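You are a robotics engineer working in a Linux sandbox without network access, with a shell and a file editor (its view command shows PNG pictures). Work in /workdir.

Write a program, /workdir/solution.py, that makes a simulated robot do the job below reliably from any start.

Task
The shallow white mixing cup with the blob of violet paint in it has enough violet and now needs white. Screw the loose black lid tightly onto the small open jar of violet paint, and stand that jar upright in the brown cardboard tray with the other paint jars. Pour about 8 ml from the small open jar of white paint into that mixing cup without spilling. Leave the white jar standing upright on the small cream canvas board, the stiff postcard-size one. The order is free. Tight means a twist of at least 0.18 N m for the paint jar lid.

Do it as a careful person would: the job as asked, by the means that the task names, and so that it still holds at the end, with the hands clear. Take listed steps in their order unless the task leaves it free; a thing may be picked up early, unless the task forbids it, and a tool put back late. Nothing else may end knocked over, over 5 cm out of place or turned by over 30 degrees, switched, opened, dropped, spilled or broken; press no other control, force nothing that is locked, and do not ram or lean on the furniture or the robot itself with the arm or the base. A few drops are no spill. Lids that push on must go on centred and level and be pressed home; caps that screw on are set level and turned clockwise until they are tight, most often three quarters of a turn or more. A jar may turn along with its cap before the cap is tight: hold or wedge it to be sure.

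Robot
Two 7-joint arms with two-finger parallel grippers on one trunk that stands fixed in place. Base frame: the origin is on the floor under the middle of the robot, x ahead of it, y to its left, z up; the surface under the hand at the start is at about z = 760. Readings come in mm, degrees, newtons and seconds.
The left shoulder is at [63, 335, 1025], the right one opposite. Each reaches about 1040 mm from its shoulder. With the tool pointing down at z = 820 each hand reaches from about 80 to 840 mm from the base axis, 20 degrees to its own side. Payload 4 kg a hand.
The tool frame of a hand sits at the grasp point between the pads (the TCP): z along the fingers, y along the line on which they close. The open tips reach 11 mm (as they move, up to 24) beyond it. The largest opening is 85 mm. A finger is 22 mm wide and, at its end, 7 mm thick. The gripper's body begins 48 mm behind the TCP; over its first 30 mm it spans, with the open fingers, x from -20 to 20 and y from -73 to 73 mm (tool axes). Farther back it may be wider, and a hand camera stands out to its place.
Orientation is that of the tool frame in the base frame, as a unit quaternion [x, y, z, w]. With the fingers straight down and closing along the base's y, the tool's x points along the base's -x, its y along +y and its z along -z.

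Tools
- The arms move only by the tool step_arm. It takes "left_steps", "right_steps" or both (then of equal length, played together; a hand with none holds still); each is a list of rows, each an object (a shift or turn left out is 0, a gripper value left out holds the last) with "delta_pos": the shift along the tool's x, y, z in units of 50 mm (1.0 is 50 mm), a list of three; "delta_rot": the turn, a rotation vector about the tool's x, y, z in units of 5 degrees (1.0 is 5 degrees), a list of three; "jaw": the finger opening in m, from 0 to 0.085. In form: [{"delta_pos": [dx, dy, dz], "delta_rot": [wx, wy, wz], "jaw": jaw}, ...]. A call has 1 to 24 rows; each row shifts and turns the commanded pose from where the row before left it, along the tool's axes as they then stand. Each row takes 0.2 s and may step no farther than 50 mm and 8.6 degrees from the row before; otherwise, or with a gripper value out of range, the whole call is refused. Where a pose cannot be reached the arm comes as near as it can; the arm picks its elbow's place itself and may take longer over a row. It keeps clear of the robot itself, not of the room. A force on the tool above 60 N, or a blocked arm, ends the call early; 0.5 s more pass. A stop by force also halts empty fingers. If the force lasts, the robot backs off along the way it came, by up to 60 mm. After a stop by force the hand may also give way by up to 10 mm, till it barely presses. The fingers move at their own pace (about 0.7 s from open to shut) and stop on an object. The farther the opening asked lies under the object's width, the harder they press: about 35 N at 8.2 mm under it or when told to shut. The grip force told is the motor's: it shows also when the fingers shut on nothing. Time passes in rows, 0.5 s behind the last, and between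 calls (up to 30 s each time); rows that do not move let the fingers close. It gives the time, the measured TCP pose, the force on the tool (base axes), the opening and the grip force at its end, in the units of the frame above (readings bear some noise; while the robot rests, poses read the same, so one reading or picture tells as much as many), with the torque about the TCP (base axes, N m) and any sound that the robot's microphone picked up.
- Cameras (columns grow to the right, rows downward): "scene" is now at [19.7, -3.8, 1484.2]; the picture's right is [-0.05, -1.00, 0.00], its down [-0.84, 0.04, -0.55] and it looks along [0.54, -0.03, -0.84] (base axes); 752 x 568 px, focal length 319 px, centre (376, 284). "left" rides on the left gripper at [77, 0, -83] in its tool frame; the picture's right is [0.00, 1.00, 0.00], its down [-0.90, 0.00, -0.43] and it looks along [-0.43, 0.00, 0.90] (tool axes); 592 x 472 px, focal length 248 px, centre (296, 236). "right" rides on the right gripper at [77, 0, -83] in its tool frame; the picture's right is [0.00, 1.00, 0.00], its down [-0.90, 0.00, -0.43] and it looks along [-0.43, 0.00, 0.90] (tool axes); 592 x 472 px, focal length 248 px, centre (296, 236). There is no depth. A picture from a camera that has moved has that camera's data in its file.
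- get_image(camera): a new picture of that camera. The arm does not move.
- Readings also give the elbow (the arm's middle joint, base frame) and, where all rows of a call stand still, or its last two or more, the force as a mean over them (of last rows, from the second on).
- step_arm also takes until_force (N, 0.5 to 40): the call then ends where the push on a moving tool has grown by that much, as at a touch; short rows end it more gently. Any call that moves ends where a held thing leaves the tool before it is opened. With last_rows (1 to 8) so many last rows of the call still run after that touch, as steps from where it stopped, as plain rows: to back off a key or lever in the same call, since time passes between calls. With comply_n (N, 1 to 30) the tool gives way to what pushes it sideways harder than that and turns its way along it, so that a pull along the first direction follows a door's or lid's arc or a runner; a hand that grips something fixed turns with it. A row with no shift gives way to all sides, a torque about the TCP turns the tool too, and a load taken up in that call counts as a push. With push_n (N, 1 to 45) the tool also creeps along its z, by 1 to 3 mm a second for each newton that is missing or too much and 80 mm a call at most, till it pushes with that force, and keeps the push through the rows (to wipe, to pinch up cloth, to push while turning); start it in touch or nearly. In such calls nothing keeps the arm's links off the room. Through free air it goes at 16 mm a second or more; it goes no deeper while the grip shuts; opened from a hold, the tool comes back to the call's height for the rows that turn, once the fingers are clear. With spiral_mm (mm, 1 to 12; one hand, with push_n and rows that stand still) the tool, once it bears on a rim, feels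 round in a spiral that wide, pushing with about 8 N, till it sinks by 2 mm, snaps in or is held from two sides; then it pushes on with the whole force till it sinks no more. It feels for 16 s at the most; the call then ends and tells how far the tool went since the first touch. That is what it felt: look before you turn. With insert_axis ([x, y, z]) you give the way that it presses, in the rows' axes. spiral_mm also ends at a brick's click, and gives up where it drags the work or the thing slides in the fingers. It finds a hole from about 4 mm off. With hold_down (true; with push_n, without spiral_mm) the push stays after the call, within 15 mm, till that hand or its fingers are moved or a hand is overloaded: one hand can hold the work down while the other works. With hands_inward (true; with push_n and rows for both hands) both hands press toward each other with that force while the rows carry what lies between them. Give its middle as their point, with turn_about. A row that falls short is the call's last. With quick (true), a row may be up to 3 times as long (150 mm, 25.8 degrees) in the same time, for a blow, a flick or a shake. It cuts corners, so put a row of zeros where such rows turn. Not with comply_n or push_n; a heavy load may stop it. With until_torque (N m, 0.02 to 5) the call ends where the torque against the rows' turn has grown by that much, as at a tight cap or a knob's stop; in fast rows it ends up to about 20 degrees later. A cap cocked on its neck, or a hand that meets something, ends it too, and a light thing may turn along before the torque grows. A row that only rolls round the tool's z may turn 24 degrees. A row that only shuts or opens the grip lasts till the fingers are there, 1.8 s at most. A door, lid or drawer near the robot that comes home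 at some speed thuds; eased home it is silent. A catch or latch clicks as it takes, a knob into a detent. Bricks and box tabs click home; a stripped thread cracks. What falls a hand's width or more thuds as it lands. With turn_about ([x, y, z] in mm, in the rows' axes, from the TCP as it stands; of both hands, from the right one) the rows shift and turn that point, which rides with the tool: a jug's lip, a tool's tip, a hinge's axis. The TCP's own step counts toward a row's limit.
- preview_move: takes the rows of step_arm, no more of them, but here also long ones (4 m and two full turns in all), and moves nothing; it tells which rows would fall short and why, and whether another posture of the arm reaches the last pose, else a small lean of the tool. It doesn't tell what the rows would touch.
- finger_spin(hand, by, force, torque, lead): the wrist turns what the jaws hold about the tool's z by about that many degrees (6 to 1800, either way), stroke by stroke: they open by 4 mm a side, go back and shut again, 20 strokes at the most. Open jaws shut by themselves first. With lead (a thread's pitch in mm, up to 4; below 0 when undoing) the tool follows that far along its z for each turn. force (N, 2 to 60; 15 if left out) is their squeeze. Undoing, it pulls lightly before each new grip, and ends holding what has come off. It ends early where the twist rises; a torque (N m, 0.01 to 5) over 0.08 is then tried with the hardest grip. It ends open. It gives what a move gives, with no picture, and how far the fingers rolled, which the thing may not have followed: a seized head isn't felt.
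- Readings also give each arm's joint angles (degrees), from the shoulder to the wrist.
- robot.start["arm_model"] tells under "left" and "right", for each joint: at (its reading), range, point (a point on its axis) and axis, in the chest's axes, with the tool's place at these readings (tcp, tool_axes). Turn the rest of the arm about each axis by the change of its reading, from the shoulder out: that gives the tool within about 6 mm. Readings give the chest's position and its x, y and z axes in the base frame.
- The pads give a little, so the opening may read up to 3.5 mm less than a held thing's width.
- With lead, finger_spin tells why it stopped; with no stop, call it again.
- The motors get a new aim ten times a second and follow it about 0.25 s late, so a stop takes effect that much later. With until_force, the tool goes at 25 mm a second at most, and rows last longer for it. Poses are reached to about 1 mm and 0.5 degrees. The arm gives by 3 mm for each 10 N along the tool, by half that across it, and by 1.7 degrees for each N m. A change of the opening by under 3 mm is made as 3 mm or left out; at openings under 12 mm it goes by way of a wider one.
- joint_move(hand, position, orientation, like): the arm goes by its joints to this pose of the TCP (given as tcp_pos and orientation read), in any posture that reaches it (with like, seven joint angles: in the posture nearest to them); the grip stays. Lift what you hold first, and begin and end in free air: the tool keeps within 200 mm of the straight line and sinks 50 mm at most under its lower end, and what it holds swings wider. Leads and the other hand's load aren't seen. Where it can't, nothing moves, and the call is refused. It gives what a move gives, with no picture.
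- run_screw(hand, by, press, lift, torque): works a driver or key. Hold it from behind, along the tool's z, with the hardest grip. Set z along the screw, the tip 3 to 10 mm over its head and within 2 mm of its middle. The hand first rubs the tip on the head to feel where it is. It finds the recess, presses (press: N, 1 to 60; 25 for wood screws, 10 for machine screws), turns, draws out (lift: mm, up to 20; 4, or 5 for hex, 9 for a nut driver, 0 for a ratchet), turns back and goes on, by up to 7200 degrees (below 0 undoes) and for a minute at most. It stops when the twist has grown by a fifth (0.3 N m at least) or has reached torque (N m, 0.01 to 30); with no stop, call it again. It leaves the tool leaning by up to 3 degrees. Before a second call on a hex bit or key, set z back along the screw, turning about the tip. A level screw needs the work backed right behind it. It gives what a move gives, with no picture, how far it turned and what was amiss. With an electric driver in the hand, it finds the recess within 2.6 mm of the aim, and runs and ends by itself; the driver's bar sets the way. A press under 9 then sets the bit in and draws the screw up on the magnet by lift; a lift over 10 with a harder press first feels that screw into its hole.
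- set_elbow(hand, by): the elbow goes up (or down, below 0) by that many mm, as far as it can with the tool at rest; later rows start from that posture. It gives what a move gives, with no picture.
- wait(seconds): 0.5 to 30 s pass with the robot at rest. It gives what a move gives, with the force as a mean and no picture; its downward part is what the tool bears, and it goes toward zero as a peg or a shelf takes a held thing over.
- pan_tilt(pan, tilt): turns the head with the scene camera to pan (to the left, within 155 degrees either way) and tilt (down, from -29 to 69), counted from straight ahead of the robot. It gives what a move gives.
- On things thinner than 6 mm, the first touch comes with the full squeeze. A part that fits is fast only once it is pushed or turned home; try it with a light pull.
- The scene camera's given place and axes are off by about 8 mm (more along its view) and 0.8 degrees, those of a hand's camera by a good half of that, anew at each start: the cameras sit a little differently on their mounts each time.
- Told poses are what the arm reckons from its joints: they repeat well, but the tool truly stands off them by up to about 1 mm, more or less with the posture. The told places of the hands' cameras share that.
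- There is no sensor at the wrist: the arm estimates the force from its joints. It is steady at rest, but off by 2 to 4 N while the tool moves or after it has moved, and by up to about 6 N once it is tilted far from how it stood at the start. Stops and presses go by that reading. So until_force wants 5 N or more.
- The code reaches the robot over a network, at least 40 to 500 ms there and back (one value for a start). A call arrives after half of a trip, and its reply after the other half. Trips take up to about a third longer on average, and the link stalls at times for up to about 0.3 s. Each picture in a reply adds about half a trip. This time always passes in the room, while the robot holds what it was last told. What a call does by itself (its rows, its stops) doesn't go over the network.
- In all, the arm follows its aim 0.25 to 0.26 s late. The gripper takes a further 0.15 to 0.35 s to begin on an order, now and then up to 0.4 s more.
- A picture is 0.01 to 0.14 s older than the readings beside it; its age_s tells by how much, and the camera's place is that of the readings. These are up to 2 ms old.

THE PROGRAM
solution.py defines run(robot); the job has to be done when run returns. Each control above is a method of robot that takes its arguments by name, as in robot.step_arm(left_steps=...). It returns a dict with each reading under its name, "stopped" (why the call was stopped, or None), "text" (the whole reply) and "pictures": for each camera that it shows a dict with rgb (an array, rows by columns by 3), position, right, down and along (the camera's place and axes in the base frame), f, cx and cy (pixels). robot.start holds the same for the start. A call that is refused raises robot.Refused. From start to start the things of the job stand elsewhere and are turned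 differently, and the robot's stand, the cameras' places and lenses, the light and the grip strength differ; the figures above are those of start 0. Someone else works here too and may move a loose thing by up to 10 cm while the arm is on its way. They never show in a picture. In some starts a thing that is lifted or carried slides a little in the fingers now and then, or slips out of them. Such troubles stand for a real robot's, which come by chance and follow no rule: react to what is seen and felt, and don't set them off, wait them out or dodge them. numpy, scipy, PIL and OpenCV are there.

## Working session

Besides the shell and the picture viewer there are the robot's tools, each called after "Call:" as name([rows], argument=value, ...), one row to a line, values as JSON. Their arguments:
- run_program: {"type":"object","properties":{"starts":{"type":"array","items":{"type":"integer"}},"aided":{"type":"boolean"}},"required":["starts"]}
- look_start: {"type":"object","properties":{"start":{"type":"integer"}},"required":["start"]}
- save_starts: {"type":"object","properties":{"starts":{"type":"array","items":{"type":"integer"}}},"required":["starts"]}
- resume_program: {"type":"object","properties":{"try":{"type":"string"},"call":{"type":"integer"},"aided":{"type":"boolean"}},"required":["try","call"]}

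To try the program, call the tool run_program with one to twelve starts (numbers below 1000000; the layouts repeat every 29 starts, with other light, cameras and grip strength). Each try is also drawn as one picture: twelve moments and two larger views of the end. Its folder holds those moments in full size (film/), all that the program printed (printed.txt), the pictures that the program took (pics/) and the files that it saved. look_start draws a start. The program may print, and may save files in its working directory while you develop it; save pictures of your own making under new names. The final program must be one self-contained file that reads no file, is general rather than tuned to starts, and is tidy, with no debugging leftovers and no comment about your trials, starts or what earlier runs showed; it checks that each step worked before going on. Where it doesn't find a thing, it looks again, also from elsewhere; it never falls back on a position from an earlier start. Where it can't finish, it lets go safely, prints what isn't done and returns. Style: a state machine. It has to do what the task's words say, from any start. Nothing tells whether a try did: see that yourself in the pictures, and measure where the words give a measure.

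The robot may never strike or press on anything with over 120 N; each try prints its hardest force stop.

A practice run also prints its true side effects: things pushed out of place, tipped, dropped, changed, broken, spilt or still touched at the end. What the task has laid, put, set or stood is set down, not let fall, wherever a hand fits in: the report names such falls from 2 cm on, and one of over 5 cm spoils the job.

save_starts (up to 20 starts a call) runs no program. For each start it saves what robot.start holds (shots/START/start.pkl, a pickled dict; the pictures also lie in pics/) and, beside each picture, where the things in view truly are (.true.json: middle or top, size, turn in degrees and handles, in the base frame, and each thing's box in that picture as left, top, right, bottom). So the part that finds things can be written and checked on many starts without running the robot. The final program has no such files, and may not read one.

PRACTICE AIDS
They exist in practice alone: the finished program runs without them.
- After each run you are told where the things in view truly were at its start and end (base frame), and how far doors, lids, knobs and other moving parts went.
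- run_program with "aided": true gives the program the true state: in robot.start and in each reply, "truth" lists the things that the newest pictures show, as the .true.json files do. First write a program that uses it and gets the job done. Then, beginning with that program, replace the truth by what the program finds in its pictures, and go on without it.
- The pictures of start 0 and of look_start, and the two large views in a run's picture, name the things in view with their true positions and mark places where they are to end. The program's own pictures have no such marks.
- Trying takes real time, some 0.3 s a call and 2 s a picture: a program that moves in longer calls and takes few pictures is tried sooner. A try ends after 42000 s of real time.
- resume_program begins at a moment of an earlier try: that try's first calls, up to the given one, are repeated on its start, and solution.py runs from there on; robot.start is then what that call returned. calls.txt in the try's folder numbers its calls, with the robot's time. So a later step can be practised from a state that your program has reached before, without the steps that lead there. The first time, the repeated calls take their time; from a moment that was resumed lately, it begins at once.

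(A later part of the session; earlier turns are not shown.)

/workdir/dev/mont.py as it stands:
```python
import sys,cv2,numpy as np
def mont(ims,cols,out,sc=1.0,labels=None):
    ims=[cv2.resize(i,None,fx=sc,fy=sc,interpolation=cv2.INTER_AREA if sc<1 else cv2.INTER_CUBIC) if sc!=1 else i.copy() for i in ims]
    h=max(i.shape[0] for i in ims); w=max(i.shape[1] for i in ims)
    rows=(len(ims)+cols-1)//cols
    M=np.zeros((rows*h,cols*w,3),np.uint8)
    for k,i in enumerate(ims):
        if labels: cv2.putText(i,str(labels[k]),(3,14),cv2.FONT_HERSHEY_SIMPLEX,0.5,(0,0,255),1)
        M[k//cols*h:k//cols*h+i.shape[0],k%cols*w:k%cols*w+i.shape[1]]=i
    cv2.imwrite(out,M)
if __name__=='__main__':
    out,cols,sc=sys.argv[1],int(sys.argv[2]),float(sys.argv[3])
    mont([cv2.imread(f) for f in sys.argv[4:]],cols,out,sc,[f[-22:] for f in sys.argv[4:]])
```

View /workdir/dev/m0.png

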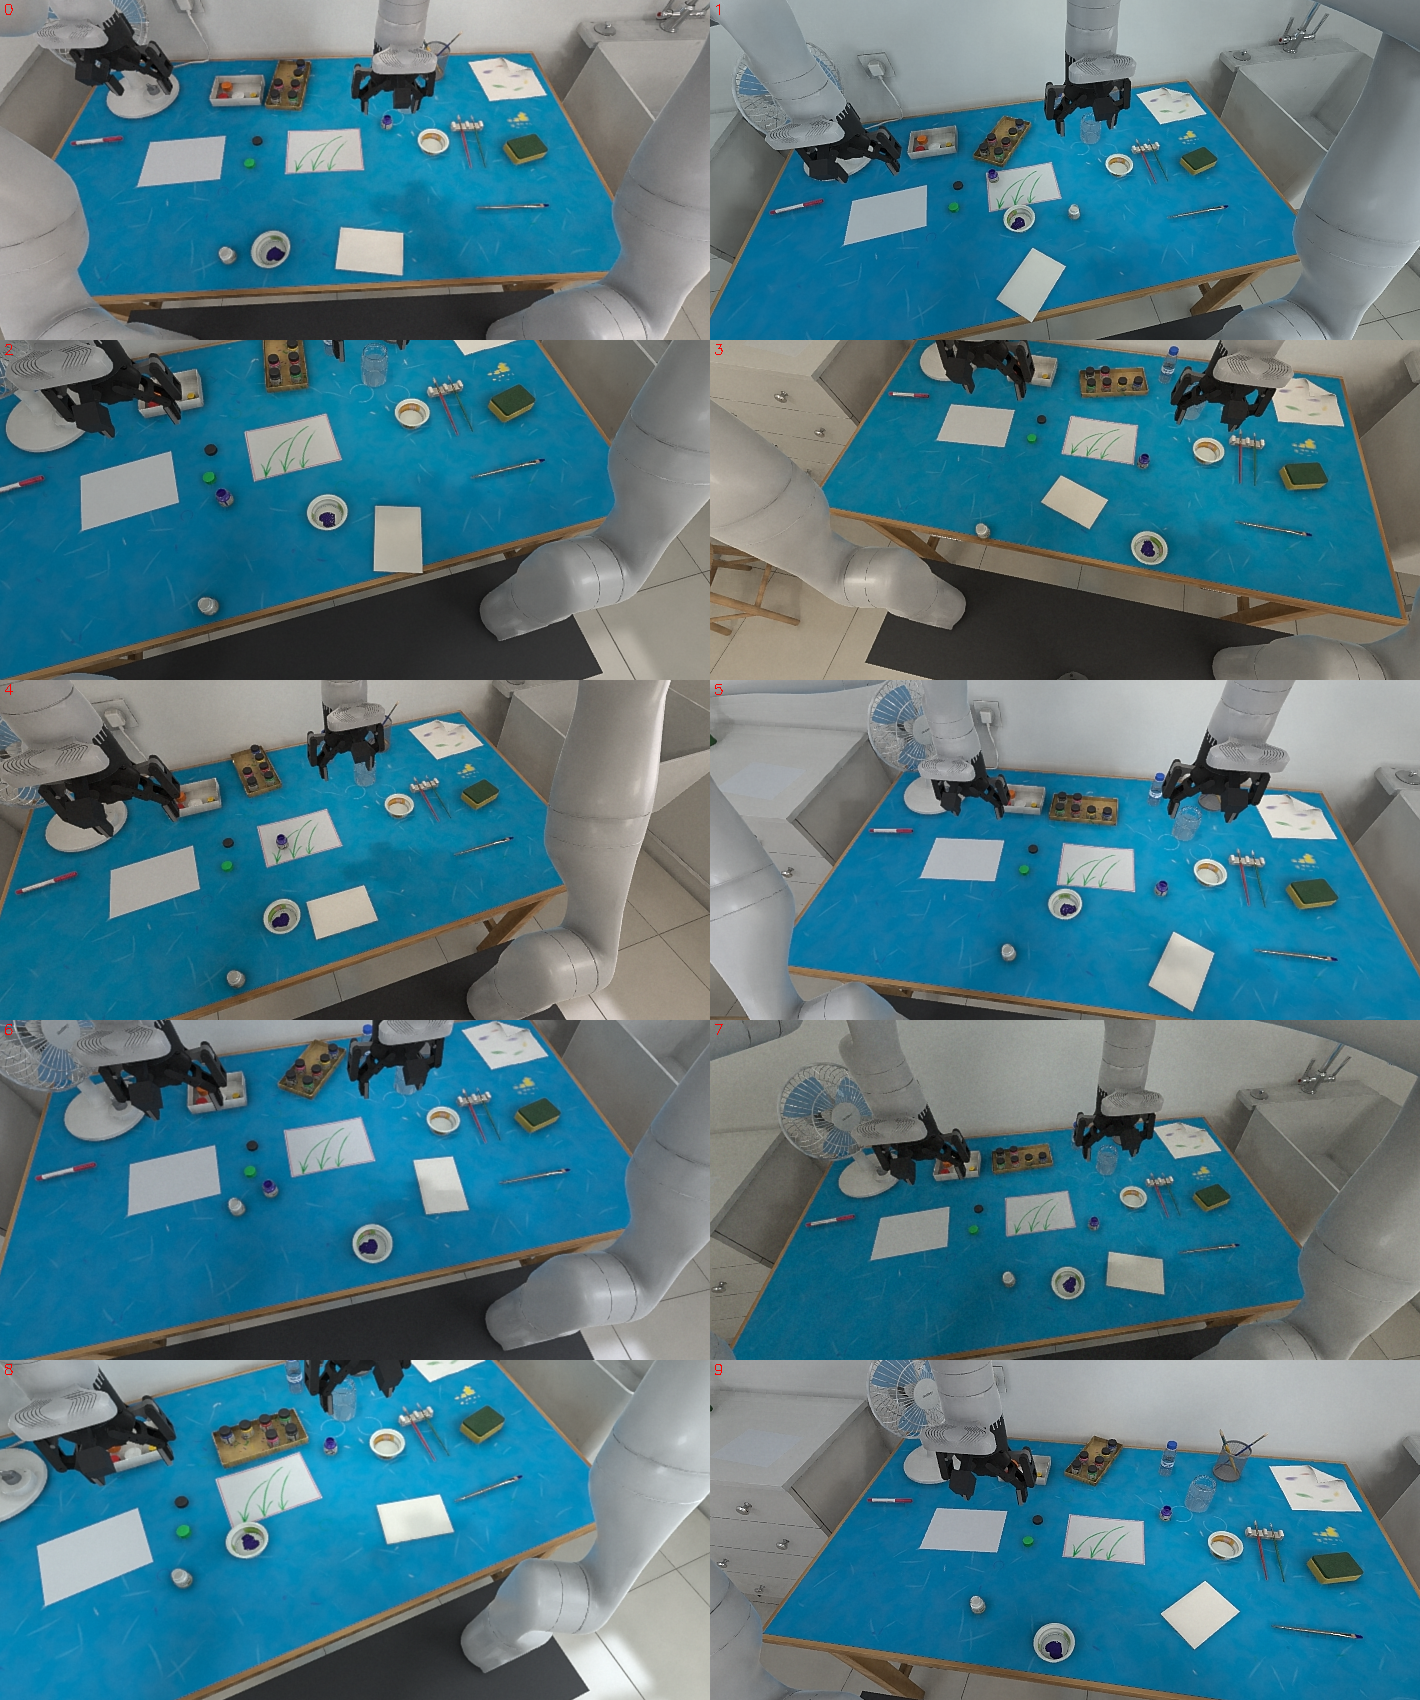

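View /workdir/dev/m1.png

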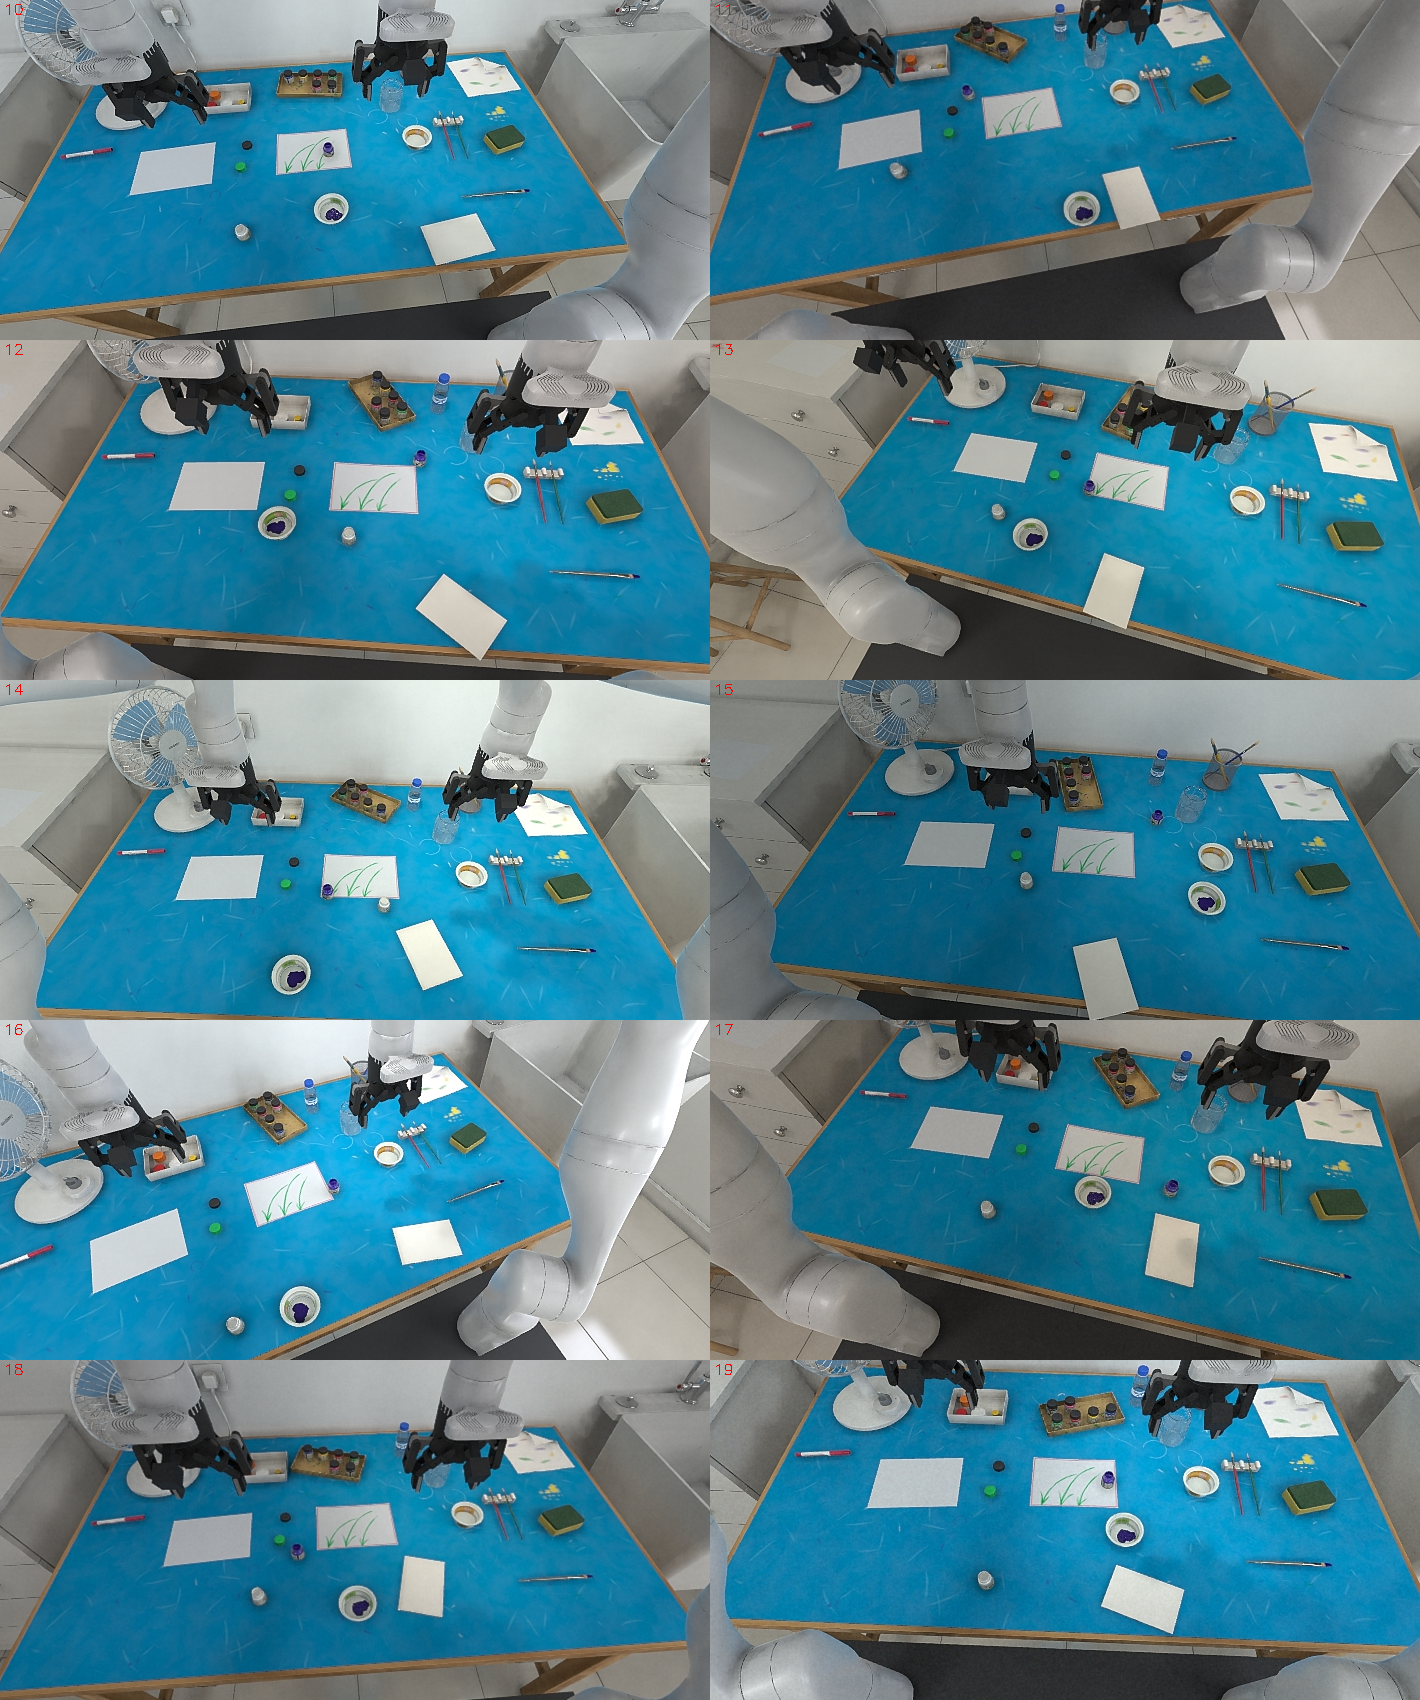

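View /workdir/dev/m2.png

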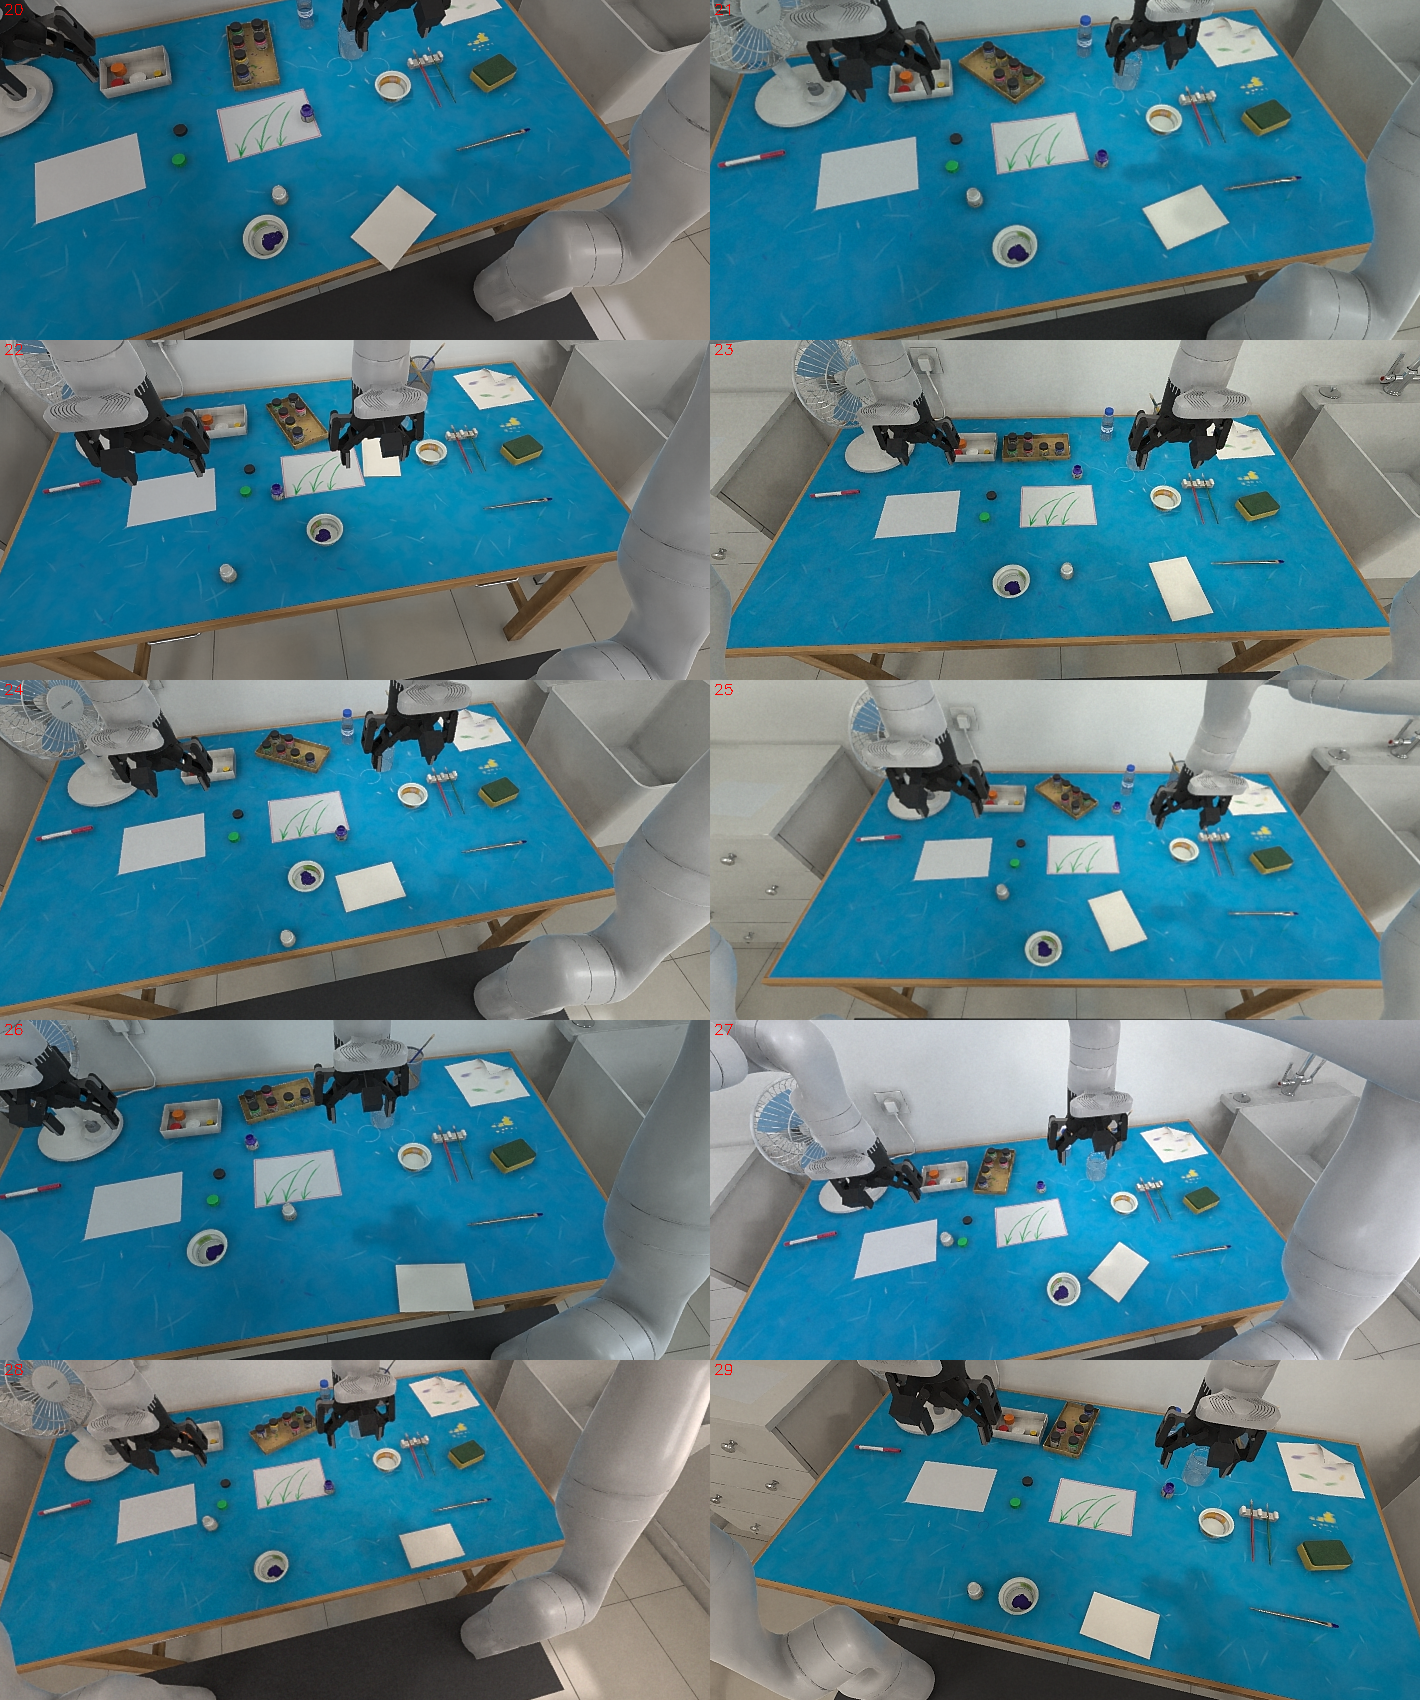

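```bash
cd /workdir; cat > dev/lib0.py <<'E'
import numpy as np, json, pickle, cv2
from scipy.spatial.transform import Rotation as Rot
def unit(v):
    v=np.asarray(v,float); return v/np.linalg.norm(v)
def tool_R(az,lean,flip=False):
    """az: heading (deg) of the way the fingers lean to; lean from straight down; camera (tool x) on the far/top side unless flip"""
    a=np.radians(az); l=np.radians(lean)
    h=np.array([np.cos(a),np.sin(a),0]); up=np.array([0,0,1.])
    z=np.sin(l)*h-np.cos(l)*up
    x=np.cos(l)*h+np.sin(l)*up
    if flip: x=-x
    return np.column_stack([x,np.cross(z,x),z])
class Bot:
    def __init__(s,robot):
        s.r=robot; s.last=robot.start; s.n=0
    def pose(s,h):
        return np.array(s.last[h+'_tcp_pos'],float),Rot.from_quat(s.last[h+'_orientation']).as_matrix()
    def call(s,name,**k):
        r=getattr(s.r,name)(**k)
        if 'left_tcp_pos' in r: s.last=r
        return r
    def rows(s,h,p,R,step=45,turn=8,jaw=None,start=None):
        p0,R0=start or s.pose(h)
        rv=Rot.from_matrix(R0.T@R).as_rotvec()
        n=int(max(1,np.ceil(np.linalg.norm(p-p0)/step),np.ceil(np.degrees(np.linalg.norm(rv))/turn)))
        out=[]
        for i in range(n):
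            Ri=R0@Rot.from_rotvec(rv*i/n).as_matrix()
            d=dict(delta_pos=(Ri.T@(p-p0)/n/50).tolist(),delta_rot=(np.degrees(rv)/n/5).tolist())
            if jaw is not None: d['jaw']=jaw/1000
            out.append(d)
        return out
    def move(s,h,p,R=None,step=45,turn=8,jaw=None,**k):
        p=np.array(p,float)
        if R is None: R=s.pose(h)[1]
        rows=s.rows(h,p,R,step,turn,jaw)
        for i in range(0,len(rows),24):
            r=s.call('step_arm',**{h+'_steps':rows[i:i+24]},**k)
            if r['stopped']: print('STOPPED',r['stopped']); break
        q,Q=s.pose(h)
        print('move',h,p.round(1),'err',(q-p).round(1),round(np.degrees(Rot.from_matrix(Q.T@R).magnitude()),1),'F',r[h+'_ft_force'],'J',r[h+'_joint angles'],'t',r['time'],list(r.get('pictures',{})))
        return r
    def jm(s,h,p,R,**k):
        r=s.call('joint_move',hand=h,position=list(map(float,p)),orientation=Rot.from_matrix(R).as_quat().tolist(),**k)
        q,Q=s.pose(h)
        print('jm',h,np.round(p,1),'err',(q-p).round(1),round(np.degrees(Rot.from_matrix(Q.T@R).magnitude()),1),'F',r[h+'_ft_force'],'J',r[h+'_joint angles'],'t',r['time'])
        return r
    def jaw(s,h,w):
        r=s.call('step_arm',**{h+'_steps':[dict(jaw=w/1000)]})
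        print('jaw',h,w,r[h+'_gripper_width'],r[h+'_gripper_force'])
        return r
    def pic(s,c,tag=''):
        r=s.r.get_image(camera=c)
        p=r['pictures'][c]
        s.n+=1
        pickle.dump(dict(p,truth=r.get('truth'),last={k:v for k,v in s.last.items() if k not in('pictures','truth')}),open(f'p{s.n:02d}_{c}_{tag}.pkl','wb'))
        s.rep=r
        return p
def thing(robot,name,k=0):
    t=robot.start['truth']
    if isinstance(t,dict): t=t['things']
    return [x for x in t if x['name']==name][k]
CAM=np.array([77,0,-83.])
E
cat > dev/e1.py <<'E'
def run(robot):
    b=Bot(robot)
    print(robot.start['truth'])
    print([m for m in dir(robot) if not m.startswith('_')])
    w=np.array(thing(robot,'white paint jar')['centre'])
    v=np.array(thing(robot,'violet paint jar')['centre'])
    c=np.array(thing(robot,'mixing cup')['centre'])
    l=np.array(thing(robot,'paint jar lid')['centre'])
    R=tool_R(0,0,True)
    r=b.move('left',w+[60,0,70],R); print(r['text']); print(r.keys())
    b.pic('left','w_top'); print(b.rep['text']); print(b.rep.keys()); print(b.rep.get('truth'))
    b.move('left',w+[0,0,45],R); b.pic('left','w_near')
    b.move('left',c+[50,0,55],R); b.pic('left','cup')
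    b.move('left',l+[0,0,150],R)
    b.move('left',l+[0,0,45],R); b.pic('left','lid')
    b.move('left',[780,162,900],R); b.pic('left','tray')
    b.move('left',[700,162,850],R); b.pic('left','tray')
    b.move('right',v+[0,0,150],R)
    b.move('right',v+[-10,0,55],R); b.pic('right','v')
    b.move('right',v+[-100,0,150],R)
    b.move('left',[450,350,950],R)
    R2=tool_R(-90,60)
    b.move('left',w+[0,100,120],R2)
    b.move('left',w+[0,50,35],R2); b.pic('left','w_side')
    b.pic('scene')
E
cat dev/lib0.py dev/e1.py > solution.py
```

```text
(no output)
```

Call:
run_program(starts=[0], aided=true)

```text
start 0: the program ran to its end; ended at 25 s after 22 calls; force stops 0; side effects: none; picture: runs/003_start0/film.png
truly, at the start (base frame, mm): violet paint jar middle [644.0, -135.0, 779.0], turned 71.0 degrees; paint tray top [829.0, 162.0, 761.0], turned -7.0 degrees; white paint jar middle [263.0, 264.0, 779.0], turned 4.0 degrees; mixing cup middle [269.0, 165.0, 775.0], turned 144.0 degrees; postcard-size canvas board middle [264.0, -59.0, 762.0], turned -98.0 degrees; blank drawing sheet middle [545.0, 435.0, 760.0], its own corners [[464.0, 534.0, 760.0], [479.0, 325.0, 760.0], [626.0, 335.0, 760.0], [612.0, 545.0, 760.0]], 100% lying open; bottle cap middle [520.0, 250.0, 766.0], turned -90.0 degrees; spare mixing cup middle [560.0, -255.0, 775.0], turned -50.0 degrees; paint jar lid middle [600.0, 240.0, 765.0], turned -90.0 degrees; grass painting middle [561.0, 49.0, 760.0], its own corners [[487.0, 153.0, 760.0], [490.0, -58.0, 760.0], [638.0, -55.0, 760.0], [637.0, 155.0, 760.0]], 100% lying open; desk fan vanes middle [793.0, 587.0, 1025.0], turned to 0.0 degrees (shut 0.0, open 180.0); water jar middle [720.0, -205.0,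 804.0], turned -90.0 degrees; round paintbrush middle [572.0, -350.0, 771.0], turned 0.0 degrees; bottle cap middle [778.0, 365.0, 768.0], turned -90.0 degrees; wide bottle cap middle [778.0, 318.0, 768.0], turned -50.0 degrees; paint jar lid middle [758.0, 198.0, 796.0], turned 5.0 degrees
truly, at the end (base frame, mm): violet paint jar middle [644.0, -135.0, 779.0], turned 71.0 degrees; paint tray top [829.0, 162.0, 761.0], turned -7.0 degrees; white paint jar middle [263.0, 264.0, 779.0], turned 4.0 degrees; mixing cup middle [269.0, 165.0, 775.0], turned 144.0 degrees; postcard-size canvas board middle [264.0, -59.0, 762.0], turned -98.0 degrees; spare mixing cup middle [560.0, -255.0, 775.0], turned -50.0 degrees; water jar middle [720.0, -205.0, 804.0], turned -90.0 degrees; grass painting middle [561.0, 49.0, 760.0], its own corners [[487.0, 153.0, 760.0], [490.0, -58.0, 760.0], [638.0, -55.0, 760.0], [637.0, 155.0, 760.0]], 100% lying open; bottle cap middle [520.0, 250.0, 766.0], turned -90.0 degrees; round paintbrush middle [572.0, -350.0, 771.0], turned 0.0 degrees; brush rest middle [625.0, -370.0, 770.0], turned -90.0 degrees; fine liner brush middle [570.0, -390.0, 770.0], turned 0.0 degrees; water bottle cap middle [850.0, -120.0, 867.0], turned -90.0 degrees; blank drawing sheet middle [545.0, 435.0, 760.0], its own corners [[464.0, 534.0, 760.0], [479.0, 325.0, 760.0], [626.0, 335.0, 760.0], [612.0, 545.0, 760.0]], 100% lying open; small water bottle middle [850.0, -120.0, 816.0], turned -90.0 degrees; paint jar lid middle [600.0, 240.0, 765.0], turned -90.0 degrees
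truly, parts that move: desk fan vanes turns from 0 (shut) to 180 (open) degrees: 0 at the start, 0 to 0 on the way, 0 at the end
.0, -58.0, 760.0], [638.0, -55.0, 760.0], [637.0, 155.0, 760.0]], 'lies_open': 1.0}, {'name': 'water jar', 'centre': [720.0, -205.0, 804.0], 'size': [68.0, 68.0, 88.0], 'yaw': -90.0, 'tilt': 0, 'foot_top_z': [760.0, 848.0]}, {'name': 'round paintbrush', 'centre': [572.0, -350.0, 771.0], 'size': [180.0, 6.0, 6.0], 'yaw': 0.0, 'tilt': 6, 'foot_top_z': [759.0, 782.0]}, {'name': 'fine liner brush', 'centre': [570.0, -390.0, 770.0], 'size': [177.0, 5.0, 5.0], 'yaw': 0.0, 'tilt': 6, 'foot_top_z': [759.0, 781.0]}, {'name': 'brush rest', 'centre': [625.0, -370.0, 770.0], 'size': [90.0, 22.0, 21.0], 'yaw': -90.0, 'tilt': 0, 'foot_top_z': [760.0, 781.0]}, {'name': 'water bottle cap', 'centre': [850.0, -120.0, 867.0], 'size': [28.0, 28.0, 13.0], 'yaw': -90.0, 'tilt': 0, 'foot_top_z': [861.0, 874.0]}, {'name': 'wide flat paintbrush', 'centre': [360.0, -426.0, 764.0], 'size': [187.0, 9.0, 8.0], 'yaw': -90.0, 'tilt': 0, 'foot_top_z': [760.0, 768.0]}]
move left [263. 264. 824.] err [ 8.7 -0.7  4.1] 0.2 F [1.5, 1.8, 0.7] J [55.0, 18.6, 47.4, 145.1, -32.4, 25.8, -159.5] t 4.0 []
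move left [319. 165. 830.] err [-0.6  0.8  0.2] 0.3 F [-0.2, 1.7, 1.1] J [75.3, 31.2, 59.2, 131.0, -43.2, 40.5, -164.7] t 6.1 []
move left [600. 240. 915.] err [ 0.  -1.  -0.1] 0.5 F [-0.5, 1.3, 0.0] J [37.7, 46.9, 55.5, 77.5, -38.3, 75.0, -161.0] t 8.3 []
move left [600. 240. 810.] err [ 0.8 -0.8  0. ] 0.3 F [0.6, 1.1, 1.4] J [35.8, 54.3, 50.3, 83.9, -44.7, 63.1, -156.6] t 9.5 []
move left [780. 162. 900.] err [-43.6  18.2 -21.4] 0.2 F [-0.4, 2.5, 0.6] J [26.9, 73.5, 82.6, 31.3, -75.0, 100.2, -175.2] t 12.0 []
move left [700. 162. 850.] err [-0.1  0.2  0.3] 0.3 F [0.8, 0.5, 1.7] J [36.8, 74.4, 84.9, 49.5, -75.0, 96.0, -167.2] t 13.1 []
move right [ 644. -135.  929.] err [0.4 0.3 0.8] 0.1 F [0.5, 0.0, 1.3] J [8.0, 50.0, -25.9, 54.6, 19.8, 79.1, 150.7] t 15.0 []
move right [ 634. -135.  834.] err [0.6 0.4 0.3] 0.1 F [0.5, 0.2, 1.0] J [7.4, 53.8, -24.8, 65.7, 22.1, 64.7, 147.5] t 16.2 []
move right [ 544. -135.  929.] err [-0.5  1.  -0.5] 0.1 F [0.2, -0.3, 0.5] J [6.3, 37.3, -27.2, 80.3, 17.7, 66.5, 144.2] t 18.2 []
move left [450. 350. 950.] err [-0.2 -1.   0.8] 0.4 F [0.7, 1.0, 1.0] J [49.3, 54.7, 103.0, 106.8, -53.1, 90.7, -118.1] t 20.4 []
move left [263. 364. 899.] err [0.  0.2 2.4] 0.7 F [2.5, -1.3, 0.7] J [-12.6, 59.9, 69.4, 124.4, -40.7, 108.7, -148.6] t 23.8 []
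move left [263. 314. 814.] err [-0.8 -0.3 -0.3] 0.4 F [1.0, -0.7, 0.9] J [-10.5, 71.7, 59.6, 130.7, -54.0, 101.1, -141.3] t 25.0 []
```

```bash
cd /workdir; ls -R runs/003_start0 | head -60; cut -c1-400 runs/003_start0/printed.txt | head -120; cat runs/003_start0/calls.txt | cut -c1-200
```

```text
runs/003_start0:
calls.txt
film
film.png
p01_left_w_top.pkl
p02_left_w_near.pkl
p03_left_cup.pkl
p04_left_lid.pkl
p05_left_tray.pkl
p06_left_tray.pkl
p07_right_v.pkl
p08_left_w_side.pkl
p09_scene_.pkl
pics
printed.txt
solution.py

runs/003_start0/film:
00_0s.png
01_6s.png
02_6s.png
03_12s.png
04_12s.png
05_18s.png
06_18s.png
07_24s.png
08_24s.png
09_25s.png
10_25s.png
11_25s.png

runs/003_start0/pics:
000_left.json
000_left.png
000_right.json
000_right.png
000_scene.json
000_scene.png
002_left.json
002_left.png
004_left.json
004_left.png
007_left.json
007_left.png
010_left.json
010_left.png
013_left.json
013_left.png
015_left.json
015_left.png
018_right.json
018_right.png
025_left.json
025_left.png
026_scene.json
026_scene.png
[{'name': 'violet paint jar', 'centre': [644.0, -135.0, 779.0], 'size': [31.0, 31.0, 38.0], 'yaw': 71.0, 'tilt': 0, 'foot_top_z': [760.0, 798.0]}, {'name': 'paint tray', 'top': [829.0, 162.0, 761.0], 'size': [207.0, 102.0], 'yaw': -7.0}, {'name': 'white paint jar', 'centre': [263.0, 264.0, 779.0], 'size': [31.0, 31.0, 38.0], 'yaw': 4.0, 'tilt': 0, 'foot_top_z': [760.0, 798.0]}, {'name': 'mixing cu
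['Refused', 'start']
move left [323. 264. 849.] err [0.5 0.1 0.2] 0.1 F [0.7, 1.9, 0.1] J [58.3, 21.7, 56.9, 135.5, -31.5, 36.3, -157.2] t 2.7 []
time: 2.7
left_tcp_pos: [323.5, 264.1, 849.2]
left_orientation: [0.0, 1.0, 0.0, 0.001]
left_ft_force: [0.7, 1.9, 0.1]
left_ft_torque: [-0.09, -0.13, 0.04]
left_gripper_width: 85.0
left_gripper_force: 0.0
left_joint angles: [58.3, 21.7, 56.9, 135.5, -31.5, 36.3, -157.2]
left_elbow: [152.1, 198.0, 1414.0]
right_tcp_pos: [448.5, -97.7, 1034.9]
right_orientation: [0.0, 1.0, 0.0, -0.001]
right_ft_force: [0.6, 0.2, 0.1]
right_ft_torque: [0.16, 0.13, -0.09]
right_gripper_width: 85.0
right_gripper_force: 0.1
right_joint angles: [10.3, 23.6, -30.8, 82.3, 12.0, 77.5, 138.4]
right_elbow: [224.0, -307.0, 1411.8]
left joints allow a turn about the tool's z of: [360.0, -80.0]
chest position: [0.1, 0.1, 1024.8]
chest axes: [[1.0, 0.0, 0.0], [0.0, 1.0, 0.0], [0.0, 0.0, 1.0]]
head pan, tilt: [-2.9, 56.9]
dict_keys(['stopped', 'text', 'time', 'left_tcp_pos', 'left_orientation', 'left_ft_force', 'left_ft_torque', 'left_gripper_width', 'left_gripper_force', 'left_joint angles', 'left_elbow', 'right_tcp_pos', 'right_orientation', 'right_ft_force', 'right_ft_torque', 'right_gripper_width', 'right_gripper_force', 'right_joint angles', 'right_elbow', "left joints allow a turn about the tool's z of", 'che
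taken
dict_keys(['stopped', 'text', 'taken', 'truth', 'pictures'])
[{'name': 'violet paint jar', 'centre': [644.0, -135.0, 779.0], 'size': [31.0, 31.0, 38.0], 'yaw': 71.0, 'tilt': 0, 'foot_top_z': [760.0, 798.0]}, {'name': 'paint tray', 'top': [829.0, 162.0, 761.0], 'size': [207.0, 102.0], 'yaw': -7.0}, {'name': 'white paint jar', 'centre': [263.0, 264.0, 779.0], 'size': [31.0, 31.0, 38.0], 'yaw': 4.0, 'tilt': 0, 'foot_top_z': [760.0, 798.0]}, {'name': 'mixing cu
move left [263. 264. 824.] err [ 8.7 -0.7  4.1] 0.2 F [1.5, 1.8, 0.7] J [55.0, 18.6, 47.4, 145.1, -32.4, 25.8, -159.5] t 4.0 []
move left [319. 165. 830.] err [-0.6  0.8  0.2] 0.3 F [-0.2, 1.7, 1.1] J [75.3, 31.2, 59.2, 131.0, -43.2, 40.5, -164.7] t 6.1 []
move left [600. 240. 915.] err [ 0.  -1.  -0.1] 0.5 F [-0.5, 1.3, 0.0] J [37.7, 46.9, 55.5, 77.5, -38.3, 75.0, -161.0] t 8.3 []
move left [600. 240. 810.] err [ 0.8 -0.8  0. ] 0.3 F [0.6, 1.1, 1.4] J [35.8, 54.3, 50.3, 83.9, -44.7, 63.1, -156.6] t 9.5 []
move left [780. 162. 900.] err [-43.6  18.2 -21.4] 0.2 F [-0.4, 2.5, 0.6] J [26.9, 73.5, 82.6, 31.3, -75.0, 100.2, -175.2] t 12.0 []
move left [700. 162. 850.] err [-0.1  0.2  0.3] 0.3 F [0.8, 0.5, 1.7] J [36.8, 74.4, 84.9, 49.5, -75.0, 96.0, -167.2] t 13.1 []
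move right [ 644. -135.  929.] err [0.4 0.3 0.8] 0.1 F [0.5, 0.0, 1.3] J [8.0, 50.0, -25.9, 54.6, 19.8, 79.1, 150.7] t 15.0 []
move right [ 634. -135.  834.] err [0.6 0.4 0.3] 0.1 F [0.5, 0.2, 1.0] J [7.4, 53.8, -24.8, 65.7, 22.1, 64.7, 147.5] t 16.2 []
move right [ 544. -135.  929.] err [-0.5  1.  -0.5] 0.1 F [0.2, -0.3, 0.5] J [6.3, 37.3, -27.2, 80.3, 17.7, 66.5, 144.2] t 18.2 []
move left [450. 350. 950.] err [-0.2 -1.   0.8] 0.4 F [0.7, 1.0, 1.0] J [49.3, 54.7, 103.0, 106.8, -53.1, 90.7, -118.1] t 20.4 []
move left [263. 364. 899.] err [0.  0.2 2.4] 0.7 F [2.5, -1.3, 0.7] J [-12.6, 59.9, 69.4, 124.4, -40.7, 108.7, -148.6] t 23.8 []
move left [263. 314. 814.] err [-0.8 -0.3 -0.3] 0.4 F [1.0, -0.7, 0.9] J [-10.5, 71.7, 59.6, 130.7, -54.0, 101.1, -141.3] t 25.0 []
1 2.7 s step_arm
2 2.8 s get_image
3 4.0 s step_arm
4 4.1 s get_image
5 6.1 s step_arm
6 6.1 s get_image
7 8.3 s step_arm
8 9.5 s step_arm
9 9.6 s get_image
10 12.0 s step_arm
11 12.1 s get_image
12 13.1 s step_arm
13 13.2 s get_image
14 15.0 s step_arm
15 16.2 s step_arm
16 16.2 s get_image
17 18.2 s step_arm
18 20.4 s step_arm
19 23.8 s step_arm
20 25.0 s step_arm
21 25.1 s get_image
22 25.2 s get_image
```

View /workdir/runs/003_start0/film.png

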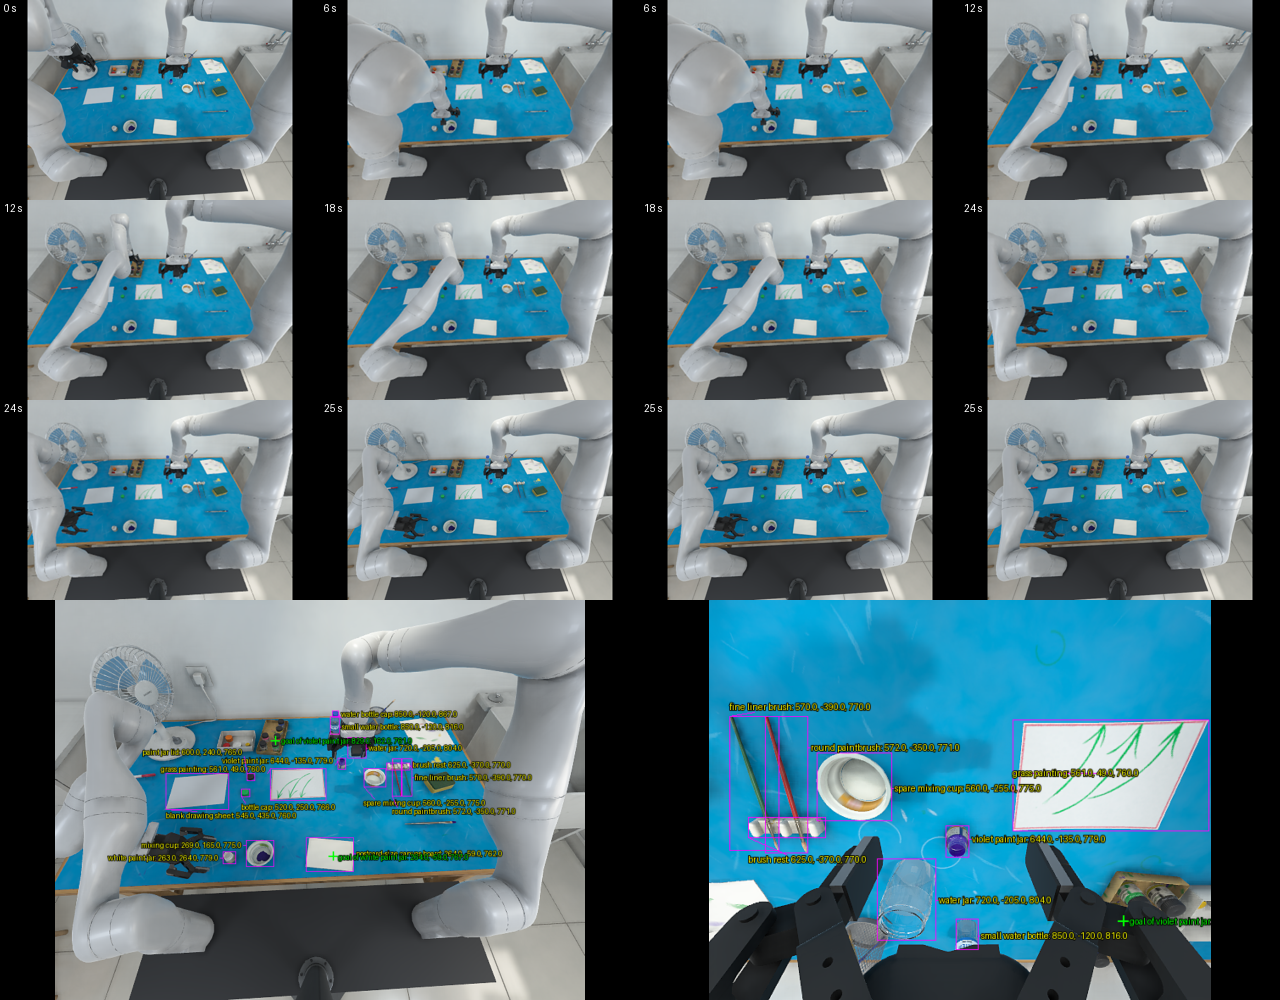

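```bash
cd /workdir; P=runs/003_start0/pics; python3 dev/mont.py dev/a.png 3 1 $P/002_left.png $P/004_left.png $P/007_left.png $P/010_left.png $P/013_left.png $P/015_left.png $P/018_right.png $P/025_left.png
```

```text
(no output)
```

View /workdir/dev/a.png

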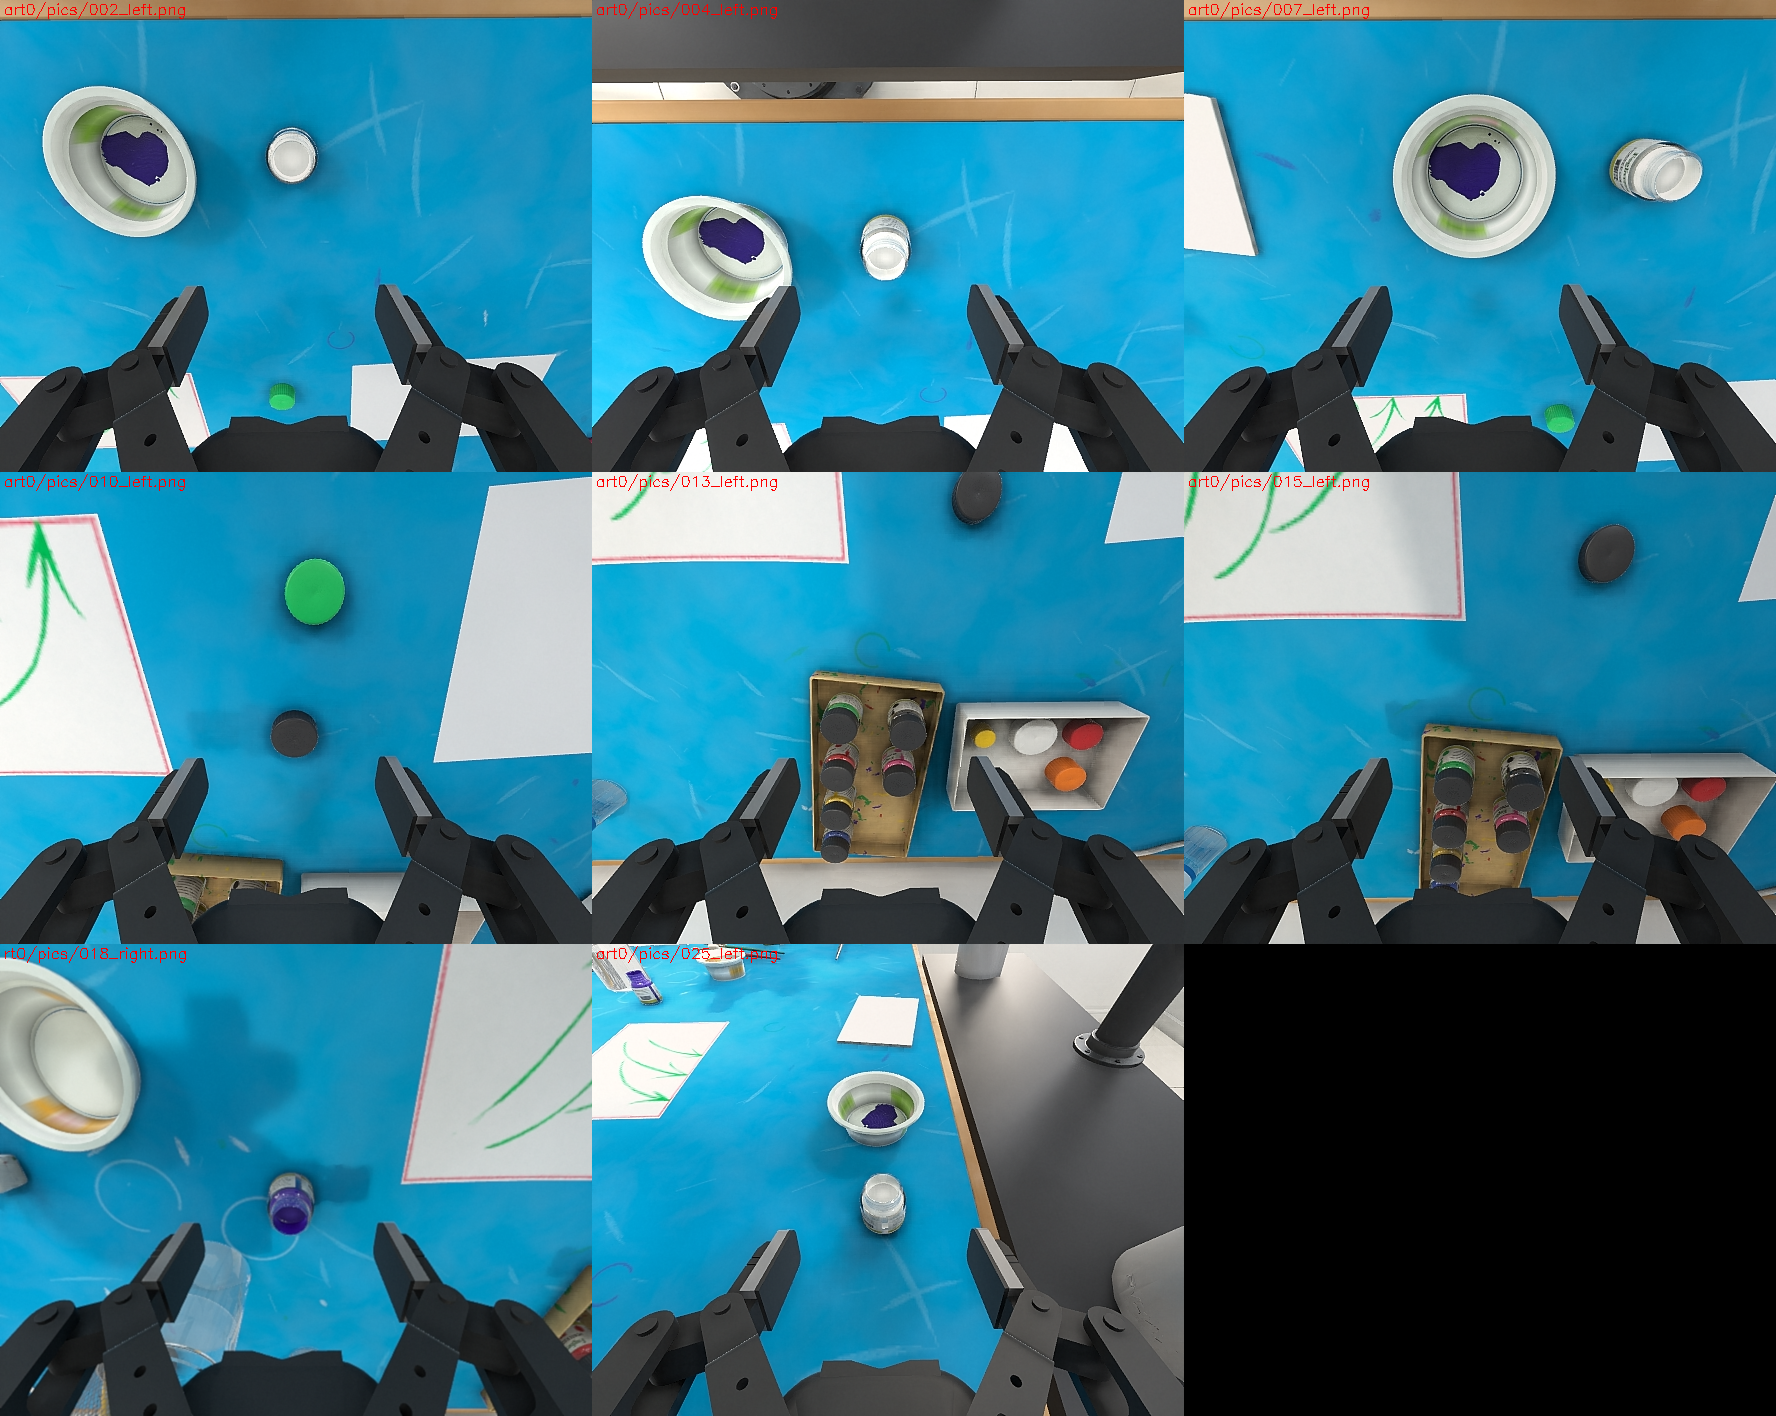

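```bash
cd /workdir; python3 -c "
import sys; sys.path.insert(0,'dev')
from mont import *
P='runs/003_start0/pics/'
def c(f,x,y,r=55): return cv2.imread(P+f)[y-r:y+r,x-r:x+r]
mont([c('002_left.png',292,156),c('004_left.png',293,246),c('007_left.png',472,170),c('025_left.png',291,260),c('018_right.png',291,260),c('025_left.png',284,165),c('007_left.png',285,170),c('010_left.png',294,262)],4,'dev/a.png',4)
"
```

```text
(no output)
```

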